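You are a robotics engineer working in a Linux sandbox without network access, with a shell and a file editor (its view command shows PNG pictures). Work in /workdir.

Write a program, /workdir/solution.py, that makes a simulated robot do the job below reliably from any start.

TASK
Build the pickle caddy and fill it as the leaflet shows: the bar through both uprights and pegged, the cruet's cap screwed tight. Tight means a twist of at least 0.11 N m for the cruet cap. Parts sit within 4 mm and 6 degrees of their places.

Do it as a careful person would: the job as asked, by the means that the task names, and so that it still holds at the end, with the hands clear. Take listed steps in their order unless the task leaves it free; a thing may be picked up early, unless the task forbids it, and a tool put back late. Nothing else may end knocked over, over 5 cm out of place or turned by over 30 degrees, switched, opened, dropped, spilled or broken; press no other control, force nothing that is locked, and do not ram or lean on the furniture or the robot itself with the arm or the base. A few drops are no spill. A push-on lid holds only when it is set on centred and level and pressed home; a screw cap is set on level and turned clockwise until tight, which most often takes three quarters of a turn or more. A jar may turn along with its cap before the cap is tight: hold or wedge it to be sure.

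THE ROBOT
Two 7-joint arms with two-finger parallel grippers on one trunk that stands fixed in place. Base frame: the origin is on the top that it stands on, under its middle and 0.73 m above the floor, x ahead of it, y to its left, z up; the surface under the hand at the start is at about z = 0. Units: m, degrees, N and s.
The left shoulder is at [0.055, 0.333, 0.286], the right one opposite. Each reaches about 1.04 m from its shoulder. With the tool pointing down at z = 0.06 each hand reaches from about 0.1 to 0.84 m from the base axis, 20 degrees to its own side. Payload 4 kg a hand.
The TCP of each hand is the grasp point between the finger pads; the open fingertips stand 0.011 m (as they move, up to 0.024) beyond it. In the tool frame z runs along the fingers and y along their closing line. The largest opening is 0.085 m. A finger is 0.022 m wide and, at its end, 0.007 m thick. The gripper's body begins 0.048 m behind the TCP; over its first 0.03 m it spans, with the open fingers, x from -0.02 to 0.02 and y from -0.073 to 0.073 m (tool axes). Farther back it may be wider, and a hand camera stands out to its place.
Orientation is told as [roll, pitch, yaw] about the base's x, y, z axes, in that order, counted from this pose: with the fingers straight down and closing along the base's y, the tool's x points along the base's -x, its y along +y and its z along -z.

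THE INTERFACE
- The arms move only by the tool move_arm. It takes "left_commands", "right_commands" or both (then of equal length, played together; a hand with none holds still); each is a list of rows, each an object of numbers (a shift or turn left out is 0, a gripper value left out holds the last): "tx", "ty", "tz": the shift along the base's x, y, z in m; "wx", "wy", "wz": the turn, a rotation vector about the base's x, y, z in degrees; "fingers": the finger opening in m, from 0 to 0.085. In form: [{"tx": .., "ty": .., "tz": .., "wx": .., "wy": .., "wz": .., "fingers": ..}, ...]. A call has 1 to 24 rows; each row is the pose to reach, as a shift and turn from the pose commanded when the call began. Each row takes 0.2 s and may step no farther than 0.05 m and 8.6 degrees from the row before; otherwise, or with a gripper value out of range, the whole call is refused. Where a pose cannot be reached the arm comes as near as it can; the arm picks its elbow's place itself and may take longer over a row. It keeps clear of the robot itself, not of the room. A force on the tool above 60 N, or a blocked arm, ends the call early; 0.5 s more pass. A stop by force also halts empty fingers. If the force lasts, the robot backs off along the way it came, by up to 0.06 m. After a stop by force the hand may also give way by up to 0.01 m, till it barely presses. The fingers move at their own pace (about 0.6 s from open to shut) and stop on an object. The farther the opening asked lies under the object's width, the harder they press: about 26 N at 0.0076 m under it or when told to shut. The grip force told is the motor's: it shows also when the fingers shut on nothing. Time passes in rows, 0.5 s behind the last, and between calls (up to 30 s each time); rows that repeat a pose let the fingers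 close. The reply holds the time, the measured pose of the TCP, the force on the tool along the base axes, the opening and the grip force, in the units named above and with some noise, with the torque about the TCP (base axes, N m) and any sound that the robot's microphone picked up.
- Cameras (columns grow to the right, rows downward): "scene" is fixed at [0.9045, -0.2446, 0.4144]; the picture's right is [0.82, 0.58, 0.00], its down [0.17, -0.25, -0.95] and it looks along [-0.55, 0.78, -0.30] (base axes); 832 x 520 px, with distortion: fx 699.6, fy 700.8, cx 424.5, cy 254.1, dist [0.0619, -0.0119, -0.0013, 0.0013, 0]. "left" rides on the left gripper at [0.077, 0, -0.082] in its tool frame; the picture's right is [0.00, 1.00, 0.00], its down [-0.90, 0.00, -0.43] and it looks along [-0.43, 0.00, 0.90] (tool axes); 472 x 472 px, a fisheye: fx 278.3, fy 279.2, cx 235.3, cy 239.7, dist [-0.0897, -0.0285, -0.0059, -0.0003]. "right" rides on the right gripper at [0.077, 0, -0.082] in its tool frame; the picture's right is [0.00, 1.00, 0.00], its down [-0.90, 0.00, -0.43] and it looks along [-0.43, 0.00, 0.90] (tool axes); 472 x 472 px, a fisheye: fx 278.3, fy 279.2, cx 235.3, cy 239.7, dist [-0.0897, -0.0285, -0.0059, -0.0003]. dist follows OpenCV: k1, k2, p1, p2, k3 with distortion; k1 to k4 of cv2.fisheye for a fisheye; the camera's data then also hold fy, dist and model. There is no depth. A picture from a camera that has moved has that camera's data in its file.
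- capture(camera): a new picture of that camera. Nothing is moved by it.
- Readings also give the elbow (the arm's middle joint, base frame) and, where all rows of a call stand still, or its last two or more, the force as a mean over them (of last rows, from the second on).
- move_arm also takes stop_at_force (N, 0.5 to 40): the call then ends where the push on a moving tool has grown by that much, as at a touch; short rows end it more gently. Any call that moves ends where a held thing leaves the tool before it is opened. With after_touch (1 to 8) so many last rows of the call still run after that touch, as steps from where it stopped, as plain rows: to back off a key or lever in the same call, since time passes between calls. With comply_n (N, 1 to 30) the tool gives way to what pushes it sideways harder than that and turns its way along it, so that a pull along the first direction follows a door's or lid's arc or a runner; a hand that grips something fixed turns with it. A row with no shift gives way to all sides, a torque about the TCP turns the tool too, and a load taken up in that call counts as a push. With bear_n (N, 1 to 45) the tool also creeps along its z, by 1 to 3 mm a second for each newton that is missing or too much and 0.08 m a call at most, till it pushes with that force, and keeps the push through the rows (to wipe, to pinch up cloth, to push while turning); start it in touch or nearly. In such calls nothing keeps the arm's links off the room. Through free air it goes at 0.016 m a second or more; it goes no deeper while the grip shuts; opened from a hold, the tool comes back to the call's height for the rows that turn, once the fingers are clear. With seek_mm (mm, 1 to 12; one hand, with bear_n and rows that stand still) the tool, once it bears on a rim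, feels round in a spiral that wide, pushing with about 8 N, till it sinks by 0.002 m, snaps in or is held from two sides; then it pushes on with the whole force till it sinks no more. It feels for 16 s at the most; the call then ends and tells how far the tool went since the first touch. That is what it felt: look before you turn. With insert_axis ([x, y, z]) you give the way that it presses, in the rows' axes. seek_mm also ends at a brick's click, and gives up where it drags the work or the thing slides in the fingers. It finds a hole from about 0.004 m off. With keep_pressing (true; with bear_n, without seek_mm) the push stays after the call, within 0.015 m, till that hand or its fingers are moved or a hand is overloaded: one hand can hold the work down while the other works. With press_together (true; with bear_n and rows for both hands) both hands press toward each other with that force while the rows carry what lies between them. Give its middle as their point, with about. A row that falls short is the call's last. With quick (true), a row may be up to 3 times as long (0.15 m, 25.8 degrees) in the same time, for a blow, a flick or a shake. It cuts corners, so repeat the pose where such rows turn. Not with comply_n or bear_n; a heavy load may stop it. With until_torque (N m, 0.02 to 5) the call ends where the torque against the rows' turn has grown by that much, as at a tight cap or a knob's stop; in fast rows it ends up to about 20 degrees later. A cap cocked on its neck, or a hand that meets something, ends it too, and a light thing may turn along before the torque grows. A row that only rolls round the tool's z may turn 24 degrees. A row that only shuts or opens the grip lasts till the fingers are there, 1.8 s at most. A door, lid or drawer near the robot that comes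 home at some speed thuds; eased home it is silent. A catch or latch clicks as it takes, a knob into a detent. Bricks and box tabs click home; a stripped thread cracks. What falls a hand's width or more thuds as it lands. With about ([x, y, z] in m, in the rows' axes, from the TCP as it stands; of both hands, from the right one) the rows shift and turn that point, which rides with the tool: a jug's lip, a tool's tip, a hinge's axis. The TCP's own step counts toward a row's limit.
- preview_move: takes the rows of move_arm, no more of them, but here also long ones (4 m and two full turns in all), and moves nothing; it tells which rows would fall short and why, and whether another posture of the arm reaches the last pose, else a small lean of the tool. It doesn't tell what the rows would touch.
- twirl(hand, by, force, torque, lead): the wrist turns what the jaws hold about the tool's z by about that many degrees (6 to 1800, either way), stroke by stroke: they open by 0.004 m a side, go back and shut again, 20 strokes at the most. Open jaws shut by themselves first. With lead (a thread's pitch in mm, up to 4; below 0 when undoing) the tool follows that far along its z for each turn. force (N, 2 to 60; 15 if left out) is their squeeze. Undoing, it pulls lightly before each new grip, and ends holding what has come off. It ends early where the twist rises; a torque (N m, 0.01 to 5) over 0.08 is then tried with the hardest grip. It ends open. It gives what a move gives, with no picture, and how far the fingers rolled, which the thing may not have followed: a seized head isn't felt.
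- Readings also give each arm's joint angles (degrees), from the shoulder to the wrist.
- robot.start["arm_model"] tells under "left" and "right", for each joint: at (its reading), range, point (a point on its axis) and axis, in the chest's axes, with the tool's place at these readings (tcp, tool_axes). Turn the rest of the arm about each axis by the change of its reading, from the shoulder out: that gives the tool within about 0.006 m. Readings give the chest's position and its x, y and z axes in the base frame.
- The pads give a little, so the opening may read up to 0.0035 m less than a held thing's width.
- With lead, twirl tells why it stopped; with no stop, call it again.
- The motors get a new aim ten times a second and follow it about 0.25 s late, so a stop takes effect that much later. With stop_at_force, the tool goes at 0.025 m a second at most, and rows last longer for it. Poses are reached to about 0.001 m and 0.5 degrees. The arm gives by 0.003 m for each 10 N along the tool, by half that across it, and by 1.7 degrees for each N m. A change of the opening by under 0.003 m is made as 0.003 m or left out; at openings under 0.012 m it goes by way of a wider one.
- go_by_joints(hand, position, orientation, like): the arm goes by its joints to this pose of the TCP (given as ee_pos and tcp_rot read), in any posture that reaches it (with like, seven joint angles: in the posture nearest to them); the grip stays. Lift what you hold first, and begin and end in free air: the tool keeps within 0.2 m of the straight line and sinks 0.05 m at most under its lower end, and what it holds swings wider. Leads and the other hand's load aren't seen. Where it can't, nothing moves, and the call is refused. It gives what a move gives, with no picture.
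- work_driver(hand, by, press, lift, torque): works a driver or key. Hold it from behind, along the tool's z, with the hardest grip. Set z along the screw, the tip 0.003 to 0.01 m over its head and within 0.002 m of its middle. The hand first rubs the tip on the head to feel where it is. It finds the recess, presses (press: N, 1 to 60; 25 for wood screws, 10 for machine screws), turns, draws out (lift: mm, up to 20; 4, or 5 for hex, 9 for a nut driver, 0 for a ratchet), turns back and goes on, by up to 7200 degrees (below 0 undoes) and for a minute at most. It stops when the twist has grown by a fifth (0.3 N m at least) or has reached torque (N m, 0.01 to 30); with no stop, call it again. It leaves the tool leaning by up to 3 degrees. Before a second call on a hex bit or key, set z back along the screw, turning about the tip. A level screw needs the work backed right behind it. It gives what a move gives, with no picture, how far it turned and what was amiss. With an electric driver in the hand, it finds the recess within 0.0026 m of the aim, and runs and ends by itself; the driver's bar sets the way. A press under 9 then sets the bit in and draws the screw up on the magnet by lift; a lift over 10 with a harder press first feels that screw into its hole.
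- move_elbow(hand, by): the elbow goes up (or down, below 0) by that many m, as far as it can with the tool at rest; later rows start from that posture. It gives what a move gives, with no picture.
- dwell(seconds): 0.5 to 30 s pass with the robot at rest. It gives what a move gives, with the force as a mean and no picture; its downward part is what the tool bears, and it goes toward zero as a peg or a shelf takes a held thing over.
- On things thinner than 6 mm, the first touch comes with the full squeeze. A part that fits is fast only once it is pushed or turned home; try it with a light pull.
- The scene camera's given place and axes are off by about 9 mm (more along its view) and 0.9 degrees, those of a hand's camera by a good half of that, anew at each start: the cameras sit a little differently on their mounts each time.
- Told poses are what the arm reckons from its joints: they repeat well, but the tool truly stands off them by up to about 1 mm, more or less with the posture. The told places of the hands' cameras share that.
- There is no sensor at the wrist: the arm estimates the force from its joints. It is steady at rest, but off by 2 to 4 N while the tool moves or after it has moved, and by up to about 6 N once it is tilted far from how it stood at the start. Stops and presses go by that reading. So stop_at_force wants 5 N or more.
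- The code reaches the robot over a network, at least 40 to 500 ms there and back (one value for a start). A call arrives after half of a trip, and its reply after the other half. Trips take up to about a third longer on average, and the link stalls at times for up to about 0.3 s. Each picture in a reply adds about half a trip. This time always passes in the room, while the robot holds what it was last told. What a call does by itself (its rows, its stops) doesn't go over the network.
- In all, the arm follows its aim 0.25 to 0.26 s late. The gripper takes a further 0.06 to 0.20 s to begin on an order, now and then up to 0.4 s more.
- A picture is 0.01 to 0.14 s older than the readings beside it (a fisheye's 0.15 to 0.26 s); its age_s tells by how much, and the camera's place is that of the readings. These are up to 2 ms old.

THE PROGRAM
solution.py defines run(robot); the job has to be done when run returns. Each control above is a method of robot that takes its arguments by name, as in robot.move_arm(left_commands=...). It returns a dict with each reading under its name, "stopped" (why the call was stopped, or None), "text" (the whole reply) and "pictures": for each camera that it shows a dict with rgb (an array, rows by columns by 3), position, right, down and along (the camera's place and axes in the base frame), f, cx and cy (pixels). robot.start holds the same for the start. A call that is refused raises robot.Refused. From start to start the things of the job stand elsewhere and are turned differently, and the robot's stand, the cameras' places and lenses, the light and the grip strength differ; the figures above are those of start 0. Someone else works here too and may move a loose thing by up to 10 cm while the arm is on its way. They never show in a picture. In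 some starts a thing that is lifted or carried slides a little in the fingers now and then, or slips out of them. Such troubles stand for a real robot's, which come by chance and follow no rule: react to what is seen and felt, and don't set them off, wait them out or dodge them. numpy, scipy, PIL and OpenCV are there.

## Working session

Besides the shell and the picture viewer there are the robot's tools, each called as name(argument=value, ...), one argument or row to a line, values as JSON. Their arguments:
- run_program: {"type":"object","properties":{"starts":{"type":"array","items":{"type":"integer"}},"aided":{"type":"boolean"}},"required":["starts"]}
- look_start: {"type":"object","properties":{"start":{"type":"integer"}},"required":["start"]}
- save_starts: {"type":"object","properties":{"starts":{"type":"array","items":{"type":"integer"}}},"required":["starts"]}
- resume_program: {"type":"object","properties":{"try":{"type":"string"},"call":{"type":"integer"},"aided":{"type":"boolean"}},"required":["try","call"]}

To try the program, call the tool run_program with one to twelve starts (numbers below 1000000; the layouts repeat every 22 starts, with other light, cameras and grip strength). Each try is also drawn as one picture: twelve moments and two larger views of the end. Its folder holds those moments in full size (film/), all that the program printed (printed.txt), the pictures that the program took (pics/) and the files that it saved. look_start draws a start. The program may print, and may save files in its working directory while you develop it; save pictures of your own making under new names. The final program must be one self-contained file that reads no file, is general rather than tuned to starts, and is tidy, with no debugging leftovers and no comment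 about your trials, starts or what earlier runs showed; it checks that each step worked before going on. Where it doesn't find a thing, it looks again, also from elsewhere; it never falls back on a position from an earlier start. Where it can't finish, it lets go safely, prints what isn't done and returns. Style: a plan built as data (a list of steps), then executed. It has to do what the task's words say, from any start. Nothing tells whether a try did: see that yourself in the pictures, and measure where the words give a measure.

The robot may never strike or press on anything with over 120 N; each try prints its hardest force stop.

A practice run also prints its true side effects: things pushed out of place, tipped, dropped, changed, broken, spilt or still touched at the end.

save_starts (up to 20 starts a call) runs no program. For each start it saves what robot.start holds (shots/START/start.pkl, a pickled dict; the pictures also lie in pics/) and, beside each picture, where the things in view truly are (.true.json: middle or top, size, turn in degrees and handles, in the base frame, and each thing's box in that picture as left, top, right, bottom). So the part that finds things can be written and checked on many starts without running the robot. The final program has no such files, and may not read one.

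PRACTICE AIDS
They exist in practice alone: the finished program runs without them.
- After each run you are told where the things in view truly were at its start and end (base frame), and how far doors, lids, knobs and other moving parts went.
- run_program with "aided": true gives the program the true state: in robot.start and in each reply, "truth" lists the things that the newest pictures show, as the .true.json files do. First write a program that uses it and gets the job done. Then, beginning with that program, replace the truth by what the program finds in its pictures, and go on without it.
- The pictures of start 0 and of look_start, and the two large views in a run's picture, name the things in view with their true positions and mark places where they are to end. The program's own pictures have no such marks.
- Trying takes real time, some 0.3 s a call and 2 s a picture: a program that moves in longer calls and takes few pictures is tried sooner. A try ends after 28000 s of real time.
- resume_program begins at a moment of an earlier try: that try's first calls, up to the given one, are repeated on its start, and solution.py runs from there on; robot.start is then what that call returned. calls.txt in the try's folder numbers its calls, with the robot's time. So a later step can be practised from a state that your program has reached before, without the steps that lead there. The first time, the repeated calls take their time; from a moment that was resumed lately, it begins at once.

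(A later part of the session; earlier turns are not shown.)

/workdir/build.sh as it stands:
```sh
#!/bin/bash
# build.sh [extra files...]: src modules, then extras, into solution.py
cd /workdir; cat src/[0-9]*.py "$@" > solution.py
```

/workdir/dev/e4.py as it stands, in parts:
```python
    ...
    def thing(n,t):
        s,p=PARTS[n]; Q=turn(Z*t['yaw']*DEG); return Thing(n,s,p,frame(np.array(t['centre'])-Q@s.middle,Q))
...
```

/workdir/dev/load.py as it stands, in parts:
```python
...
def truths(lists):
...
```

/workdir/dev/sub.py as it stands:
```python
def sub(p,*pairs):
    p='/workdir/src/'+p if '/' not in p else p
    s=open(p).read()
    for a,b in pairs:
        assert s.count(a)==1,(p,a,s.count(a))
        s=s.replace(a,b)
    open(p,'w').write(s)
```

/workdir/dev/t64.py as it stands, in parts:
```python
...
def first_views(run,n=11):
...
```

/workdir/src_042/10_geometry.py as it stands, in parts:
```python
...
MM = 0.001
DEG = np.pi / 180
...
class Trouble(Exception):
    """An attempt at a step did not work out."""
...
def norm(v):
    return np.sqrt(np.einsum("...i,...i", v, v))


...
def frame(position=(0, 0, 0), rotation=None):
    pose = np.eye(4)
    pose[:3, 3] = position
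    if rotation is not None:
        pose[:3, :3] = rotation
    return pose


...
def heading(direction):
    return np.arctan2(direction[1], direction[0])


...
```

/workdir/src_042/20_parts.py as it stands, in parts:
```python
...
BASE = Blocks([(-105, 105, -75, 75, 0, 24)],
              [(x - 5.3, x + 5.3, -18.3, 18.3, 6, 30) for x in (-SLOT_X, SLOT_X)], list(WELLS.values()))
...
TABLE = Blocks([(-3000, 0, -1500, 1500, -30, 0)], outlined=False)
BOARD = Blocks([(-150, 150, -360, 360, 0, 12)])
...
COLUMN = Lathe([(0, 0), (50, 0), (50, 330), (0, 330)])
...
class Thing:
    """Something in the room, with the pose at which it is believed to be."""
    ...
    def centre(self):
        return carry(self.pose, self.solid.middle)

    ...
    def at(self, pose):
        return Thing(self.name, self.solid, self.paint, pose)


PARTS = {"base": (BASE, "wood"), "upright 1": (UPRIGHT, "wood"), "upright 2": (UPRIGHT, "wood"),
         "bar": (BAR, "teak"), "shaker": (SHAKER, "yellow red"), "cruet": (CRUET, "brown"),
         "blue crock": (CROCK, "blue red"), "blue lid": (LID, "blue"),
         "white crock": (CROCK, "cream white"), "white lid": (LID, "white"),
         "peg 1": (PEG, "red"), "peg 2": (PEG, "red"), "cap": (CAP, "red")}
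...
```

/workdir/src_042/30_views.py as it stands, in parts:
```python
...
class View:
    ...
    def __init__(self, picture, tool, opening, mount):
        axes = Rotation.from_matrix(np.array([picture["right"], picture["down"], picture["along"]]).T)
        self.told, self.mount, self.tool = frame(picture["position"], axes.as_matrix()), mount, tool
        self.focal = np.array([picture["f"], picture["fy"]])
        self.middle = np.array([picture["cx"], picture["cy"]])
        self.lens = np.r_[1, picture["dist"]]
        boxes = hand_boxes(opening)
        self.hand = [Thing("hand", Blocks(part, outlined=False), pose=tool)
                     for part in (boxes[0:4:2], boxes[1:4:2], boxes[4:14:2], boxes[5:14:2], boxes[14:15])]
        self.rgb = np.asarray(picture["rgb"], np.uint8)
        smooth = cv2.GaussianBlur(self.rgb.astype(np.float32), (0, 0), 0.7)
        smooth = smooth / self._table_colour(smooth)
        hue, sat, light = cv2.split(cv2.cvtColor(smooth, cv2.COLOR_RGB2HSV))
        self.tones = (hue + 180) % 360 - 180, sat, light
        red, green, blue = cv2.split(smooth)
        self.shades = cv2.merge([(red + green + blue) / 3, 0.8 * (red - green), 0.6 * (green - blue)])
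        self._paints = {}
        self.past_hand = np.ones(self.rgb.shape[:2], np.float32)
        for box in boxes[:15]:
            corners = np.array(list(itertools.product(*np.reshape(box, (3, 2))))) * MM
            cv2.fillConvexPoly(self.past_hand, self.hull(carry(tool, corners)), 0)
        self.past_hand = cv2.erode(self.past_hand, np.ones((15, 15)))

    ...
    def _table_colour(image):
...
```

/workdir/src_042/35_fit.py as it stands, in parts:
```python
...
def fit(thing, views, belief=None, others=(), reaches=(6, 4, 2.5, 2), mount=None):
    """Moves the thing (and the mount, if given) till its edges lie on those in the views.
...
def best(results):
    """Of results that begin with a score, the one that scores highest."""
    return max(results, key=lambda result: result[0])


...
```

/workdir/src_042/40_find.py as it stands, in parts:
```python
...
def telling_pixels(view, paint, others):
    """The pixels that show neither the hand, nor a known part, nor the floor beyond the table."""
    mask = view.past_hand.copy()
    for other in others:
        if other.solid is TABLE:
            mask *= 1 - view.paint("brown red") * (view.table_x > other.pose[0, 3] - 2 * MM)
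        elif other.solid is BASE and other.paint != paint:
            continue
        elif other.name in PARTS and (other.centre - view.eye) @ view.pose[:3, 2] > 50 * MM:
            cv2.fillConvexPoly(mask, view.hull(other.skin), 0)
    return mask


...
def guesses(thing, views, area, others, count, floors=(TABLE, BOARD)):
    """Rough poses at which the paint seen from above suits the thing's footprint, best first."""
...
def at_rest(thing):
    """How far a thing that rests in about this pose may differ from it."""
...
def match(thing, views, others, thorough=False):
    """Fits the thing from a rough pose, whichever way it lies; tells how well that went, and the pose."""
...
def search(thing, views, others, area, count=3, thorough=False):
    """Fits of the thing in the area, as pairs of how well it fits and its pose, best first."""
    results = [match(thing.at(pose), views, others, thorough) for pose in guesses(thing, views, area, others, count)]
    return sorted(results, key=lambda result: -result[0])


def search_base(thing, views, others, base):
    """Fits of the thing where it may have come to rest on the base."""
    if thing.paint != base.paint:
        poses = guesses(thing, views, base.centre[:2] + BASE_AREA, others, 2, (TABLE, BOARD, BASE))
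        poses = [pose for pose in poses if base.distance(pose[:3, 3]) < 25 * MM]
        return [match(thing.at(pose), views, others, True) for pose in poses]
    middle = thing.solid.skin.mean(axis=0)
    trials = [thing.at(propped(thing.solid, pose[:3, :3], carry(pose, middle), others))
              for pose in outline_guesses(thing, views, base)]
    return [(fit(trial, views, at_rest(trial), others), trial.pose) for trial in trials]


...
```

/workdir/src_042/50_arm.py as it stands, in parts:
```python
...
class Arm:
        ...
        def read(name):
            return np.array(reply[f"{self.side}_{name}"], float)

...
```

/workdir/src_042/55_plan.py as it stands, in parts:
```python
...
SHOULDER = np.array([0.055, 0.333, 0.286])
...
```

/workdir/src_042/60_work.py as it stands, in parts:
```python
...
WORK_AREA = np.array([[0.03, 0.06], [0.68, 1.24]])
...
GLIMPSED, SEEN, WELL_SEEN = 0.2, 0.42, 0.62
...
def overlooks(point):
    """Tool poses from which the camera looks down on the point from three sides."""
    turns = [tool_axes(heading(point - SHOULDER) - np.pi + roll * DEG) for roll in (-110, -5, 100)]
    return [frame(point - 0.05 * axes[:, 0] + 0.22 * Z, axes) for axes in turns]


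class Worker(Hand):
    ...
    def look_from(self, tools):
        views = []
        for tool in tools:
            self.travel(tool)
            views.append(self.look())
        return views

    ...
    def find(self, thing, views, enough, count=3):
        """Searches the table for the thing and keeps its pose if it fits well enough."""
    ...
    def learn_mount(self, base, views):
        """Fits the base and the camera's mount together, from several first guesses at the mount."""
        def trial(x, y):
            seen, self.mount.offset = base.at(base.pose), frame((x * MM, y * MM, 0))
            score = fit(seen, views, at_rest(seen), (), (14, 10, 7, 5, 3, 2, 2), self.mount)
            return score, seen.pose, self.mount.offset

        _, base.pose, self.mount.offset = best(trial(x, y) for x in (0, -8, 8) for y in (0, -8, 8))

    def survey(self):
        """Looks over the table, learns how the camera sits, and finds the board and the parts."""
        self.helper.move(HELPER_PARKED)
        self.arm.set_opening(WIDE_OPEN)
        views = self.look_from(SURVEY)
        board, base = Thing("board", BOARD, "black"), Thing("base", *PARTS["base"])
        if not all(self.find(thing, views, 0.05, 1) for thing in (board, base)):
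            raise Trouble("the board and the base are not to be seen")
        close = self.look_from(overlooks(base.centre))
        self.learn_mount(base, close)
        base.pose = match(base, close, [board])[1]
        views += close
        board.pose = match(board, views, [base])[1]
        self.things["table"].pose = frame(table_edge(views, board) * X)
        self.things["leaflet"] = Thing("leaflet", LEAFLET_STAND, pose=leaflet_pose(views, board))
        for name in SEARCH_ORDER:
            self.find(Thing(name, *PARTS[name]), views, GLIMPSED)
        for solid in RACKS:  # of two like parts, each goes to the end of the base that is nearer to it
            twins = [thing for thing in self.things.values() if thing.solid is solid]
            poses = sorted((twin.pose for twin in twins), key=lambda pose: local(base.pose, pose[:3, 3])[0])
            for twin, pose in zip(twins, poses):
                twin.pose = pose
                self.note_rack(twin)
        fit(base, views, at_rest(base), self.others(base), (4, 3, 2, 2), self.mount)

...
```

View /workdir/dev/o.png

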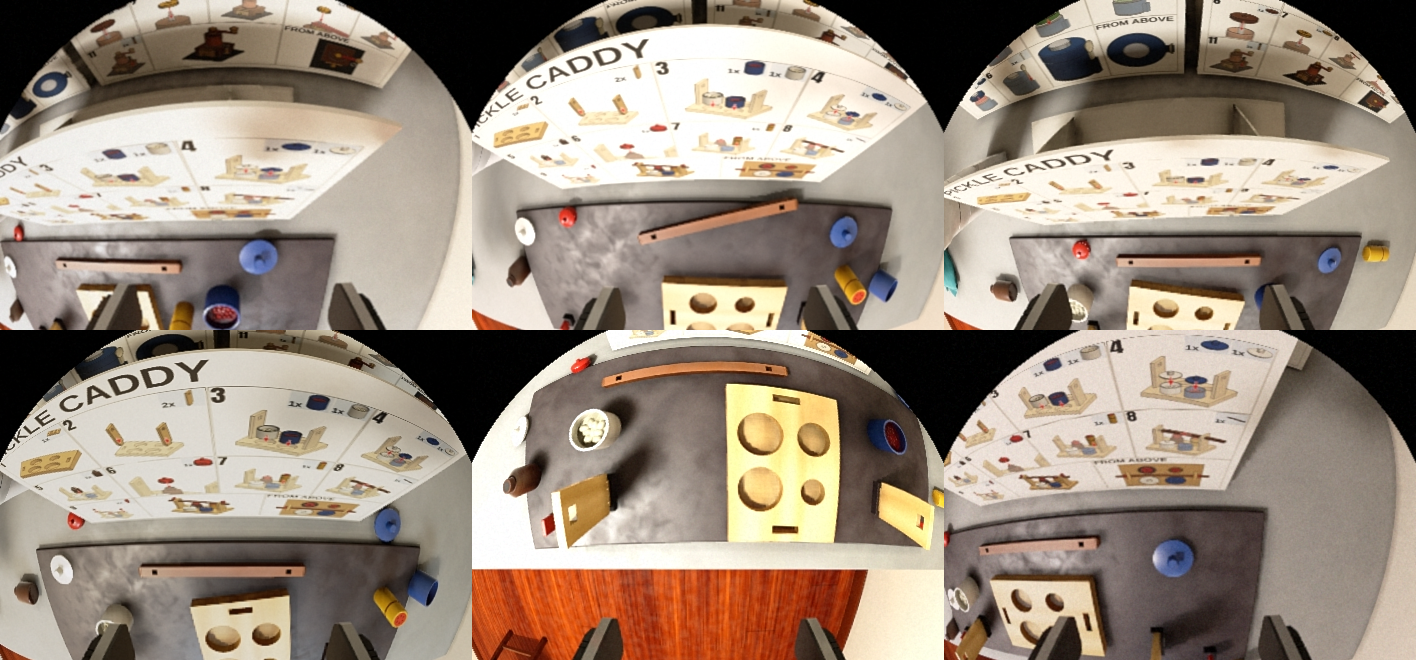

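```bash
cd /workdir; export OMP_NUM_THREADS=1 OPENBLAS_NUM_THREADS=1; rm -rf dev/src_046; cp -r src dev/src_046; grep -n "paint" src/*.py | grep -nE "base\.paint|other\.paint" ; cd dev; python3 - <<'E'
from sub import sub
sub('30_views.py',('''        smooth = smooth / self._table_colour(smooth)
        hue, sat, light = cv2.split(cv2.cvtColor(smooth, cv2.COLOR_RGB2HSV))
''','''        clipped, smooth = smooth > 248, smooth / self._table_colour(smooth)
        mended = np.where(clipped, smooth.max(axis=2, keepdims=True), smooth)  # a clipped channel is the brightest
        hue, sat, light = cv2.split(cv2.cvtColor(mended, cv2.COLOR_RGB2HSV))
'''))
sub('20_parts.py',('''PARTS = {"base": (BASE, "wood"),''','''PARTS = {"base": (BASE, "wood white"),'''))
sub('40_find.py',('''other.solid is BASE and other.paint != paint:''','''other.solid is BASE and paint != "wood":'''),
 ('''    if thing.paint != base.paint:''','''    if thing.paint != "wood":'''))
sub('60_work.py',('''        """Fits the base and the camera's mount together, from several first guesses at the mount."""
''','''        """Fits the base and the camera's mount together, from several first guesses; tells whether they fit."""
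'''),
('''        _, base.pose, self.mount.offset = best(trial(x, y) for x in (0, -8, 8) for y in (0, -8, 8))
''','''        score, base.pose, self.mount.offset = best(trial(x, y) for x in (0, -8, 8) for y in (0, -8, 8))
        return score >= SEEN
'''),
('''        if not all(self.find(thing, views, 0.05, 1) for thing in (board, base)):
            raise Trouble("the board and the base are not to be seen")
        close = self.look_from(overlooks(base.centre))
        self.learn_mount(base, close)
        base.pose = match(base, close, [board])[1]
''','''        if not self.find(board, views, 0.05, 1):
            raise Trouble("the board is not to be seen")
        for rough in guesses(base, views, board.centre[:2] + np.outer((-1, 1), BOARD.high[:2]), [board], 3):
            base.pose, self.mount.offset = rough, frame()
            base.pose = match(base, views, [board])[1]
            close = self.look_from(overlooks(base.centre))
            if self.learn_mount(base, close):
                break
        else:
            raise Trouble("the base is not to be seen")
        base.pose, self.things["base"] = match(base, close, [board])[1], base
'''))
E
cd ..; cat > dev/t66.py <<'E'
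import sys; runs=sys.argv[2:]; SRC=sys.argv[1]; sys.argv=sys.argv[:1]
exec(open('/workdir/dev/t64.py').read())
exec(''.join(open(f).read() for f in sorted(glob.glob(f'/workdir/{SRC}/[0-9]*.py'))))
for run in runs:
    V,m=first_views(run); views,close=V[:8],V[8:11]
    T=truths([v.truth for v in V]); tb=T['base']
    things=[Thing("table", TABLE, pose=frame(2 * X)),Thing("column", COLUMN, pose=frame(SHOULDER * (1, 1, 0))),Thing("column", COLUMN, pose=frame(SHOULDER * (1, -1, 0)))]
    board, base = Thing("board", BOARD, "black"), Thing("base", *PARTS["base"])
    board.pose=search(board,views,things,WORK_AREA,1)[0][1]
    err=lambda p:'%4.1f/%4.0f'%(norm(p[:2,3]-tb['centre'][:2])*1000,(heading(p[:3,0])/DEG-tb['yaw']+180)%360-180)
    G=guesses(base, views, board.centre[:2] + np.outer((-1, 1), BOARD.high[:2]), [board], 3)
    s0,base.pose=match(base.at(G[0]),views,[board]); e1=err(base.pose)
    def trial(x, y):
        seen, m.offset = base.at(base.pose), frame((x * MM, y * MM, 0))
        score = fit(seen, close, at_rest(seen), (), (14, 10, 7, 5, 3, 2, 2), m)
        return score, seen.pose, m.offset
    s1, base.pose, m.offset = best(trial(x, y) for x in (0, -8, 8) for y in (0, -8, 8))
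    s2,base.pose=match(base,close,[board])
    single=[fit(base.at(base.pose),[v],at_rest(base),[board],(7,4,2.5,2)) for v in close]
    print(run,'n',len(G),'guess',err(G[0]),'match %.2f'%s0,e1,'mount %.2f %.2f'%(s1,s2),err(base.pose),np.round(single,2),flush=True)
E
R="046_start161 046_start139 043_start134 046_start153 046_start149 046_start142 046_start159 043_start132 043_start140 046_start157"; python3 dev/t66.py dev/src_046 $R; echo; python3 dev/t66.py src $R
```

```text
26:src/40_find.py:67:        elif other.solid is BASE and other.paint != paint:
42:src/40_find.py:261:        twins = [other.centre for other in others if (other.solid, other.paint) == (thing.solid, thing.paint)]
43:src/40_find.py:280:    if thing.paint != base.paint:
046_start161 n 3 guess 45.2/  90 match 0.15 44.7/  91 mount 0.24 0.24 45.1/  90 [0.21 0.21 0.34]
046_start139 n 3 guess  2.4/ 178 match 0.36  3.9/  -1 mount 0.76 0.76  0.6/  -1 [0.73 0.77 0.75]
043_start134 n 3 guess  5.9/ 179 match 0.37  5.3/  -0 mount 0.74 0.74  0.3/   0 [0.75 0.75 0.71]
046_start153 n 3 guess  6.4/-180 match 0.37  6.9/   0 mount 0.94 0.94  0.8/   0 [0.95 0.94 0.91]
046_start149 n 3 guess  6.0/-180 match 0.36  6.3/   0 mount 0.97 0.97  1.1/  -0 [0.96 0.96 0.96]
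046_start142 n 3 guess  5.1/ 179 match 0.45  2.2/   1 mount 0.97 0.97  1.0/   0 [0.96 0.96 0.95]
046_start159 n 3 guess  1.9/  -0 match 0.43  1.9/  -0 mount 0.90 0.90  0.6/  -1 [0.92 0.9  0.87]
043_start132 n 3 guess  5.7/   1 match 0.25  8.0/   1 mount 0.95 0.95  1.2/   1 [0.95 0.95 0.94]
043_start140 n 3 guess  3.7/  -2 match 0.29  2.4/  -1 mount 0.87 0.87  0.8/  -1 [0.88 0.87 0.85]
046_start157 n 3 guess  4.0/   3 match 0.33  3.7/   1 mount 0.96 0.96  1.0/   0 [0.96 0.95 0.95]

046_start161 n 3 guess  0.8/-178 match 0.51  2.6/  -0 mount 0.96 0.96  0.5/  -0 [0.95 0.94 0.95]
046_start139 n 3 guess  2.5/ 178 match 0.40  3.2/  -1 mount 0.96 0.96  0.6/  -1 [0.95 0.96 0.96]
043_start134 n 3 guess  2.7/ 179 match 0.44  4.6/  -0 mount 0.91 0.91  0.4/   0 [0.9  0.9  0.89]
046_start153 n 3 guess  5.1/-180 match 0.37  6.4/   1 mount 0.96 0.96  0.8/   0 [0.95 0.96 0.95]
046_start149 n 3 guess  6.0/-180 match 0.36  6.3/   0 mount 0.97 0.97  1.1/  -0 [0.96 0.96 0.96]
046_start142 n 3 guess  5.1/ 179 match 0.45  2.2/   1 mount 0.97 0.97  1.0/   0 [0.96 0.96 0.96]
046_start159 n 3 guess  1.9/  -0 match 0.44  2.0/  -0 mount 0.95 0.95  0.7/  -1 [0.95 0.95 0.94]
043_start132 n 3 guess  5.7/   1 match 0.25  7.8/-179 mount 0.77 0.95  1.2/   1 [0.94 0.94 0.94]
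043_start140 n 3 guess  2.1/   1 match 0.32  2.9/  -0 mount 0.92 0.92  0.9/  -1 [0.92 0.92 0.91]
046_start157 n 3 guess  4.0/   3 match 0.34  3.6/   1 mount 0.96 0.96  1.0/   0 [0.96 0.95 0.95]
```

```bash
cd /workdir; ./build.sh dev/trace.py; grep -n "learn_mount" dev/trace.py; python3 -c "import ast;ast.parse(open('solution.py').read())"
```

```text
(no output)
```

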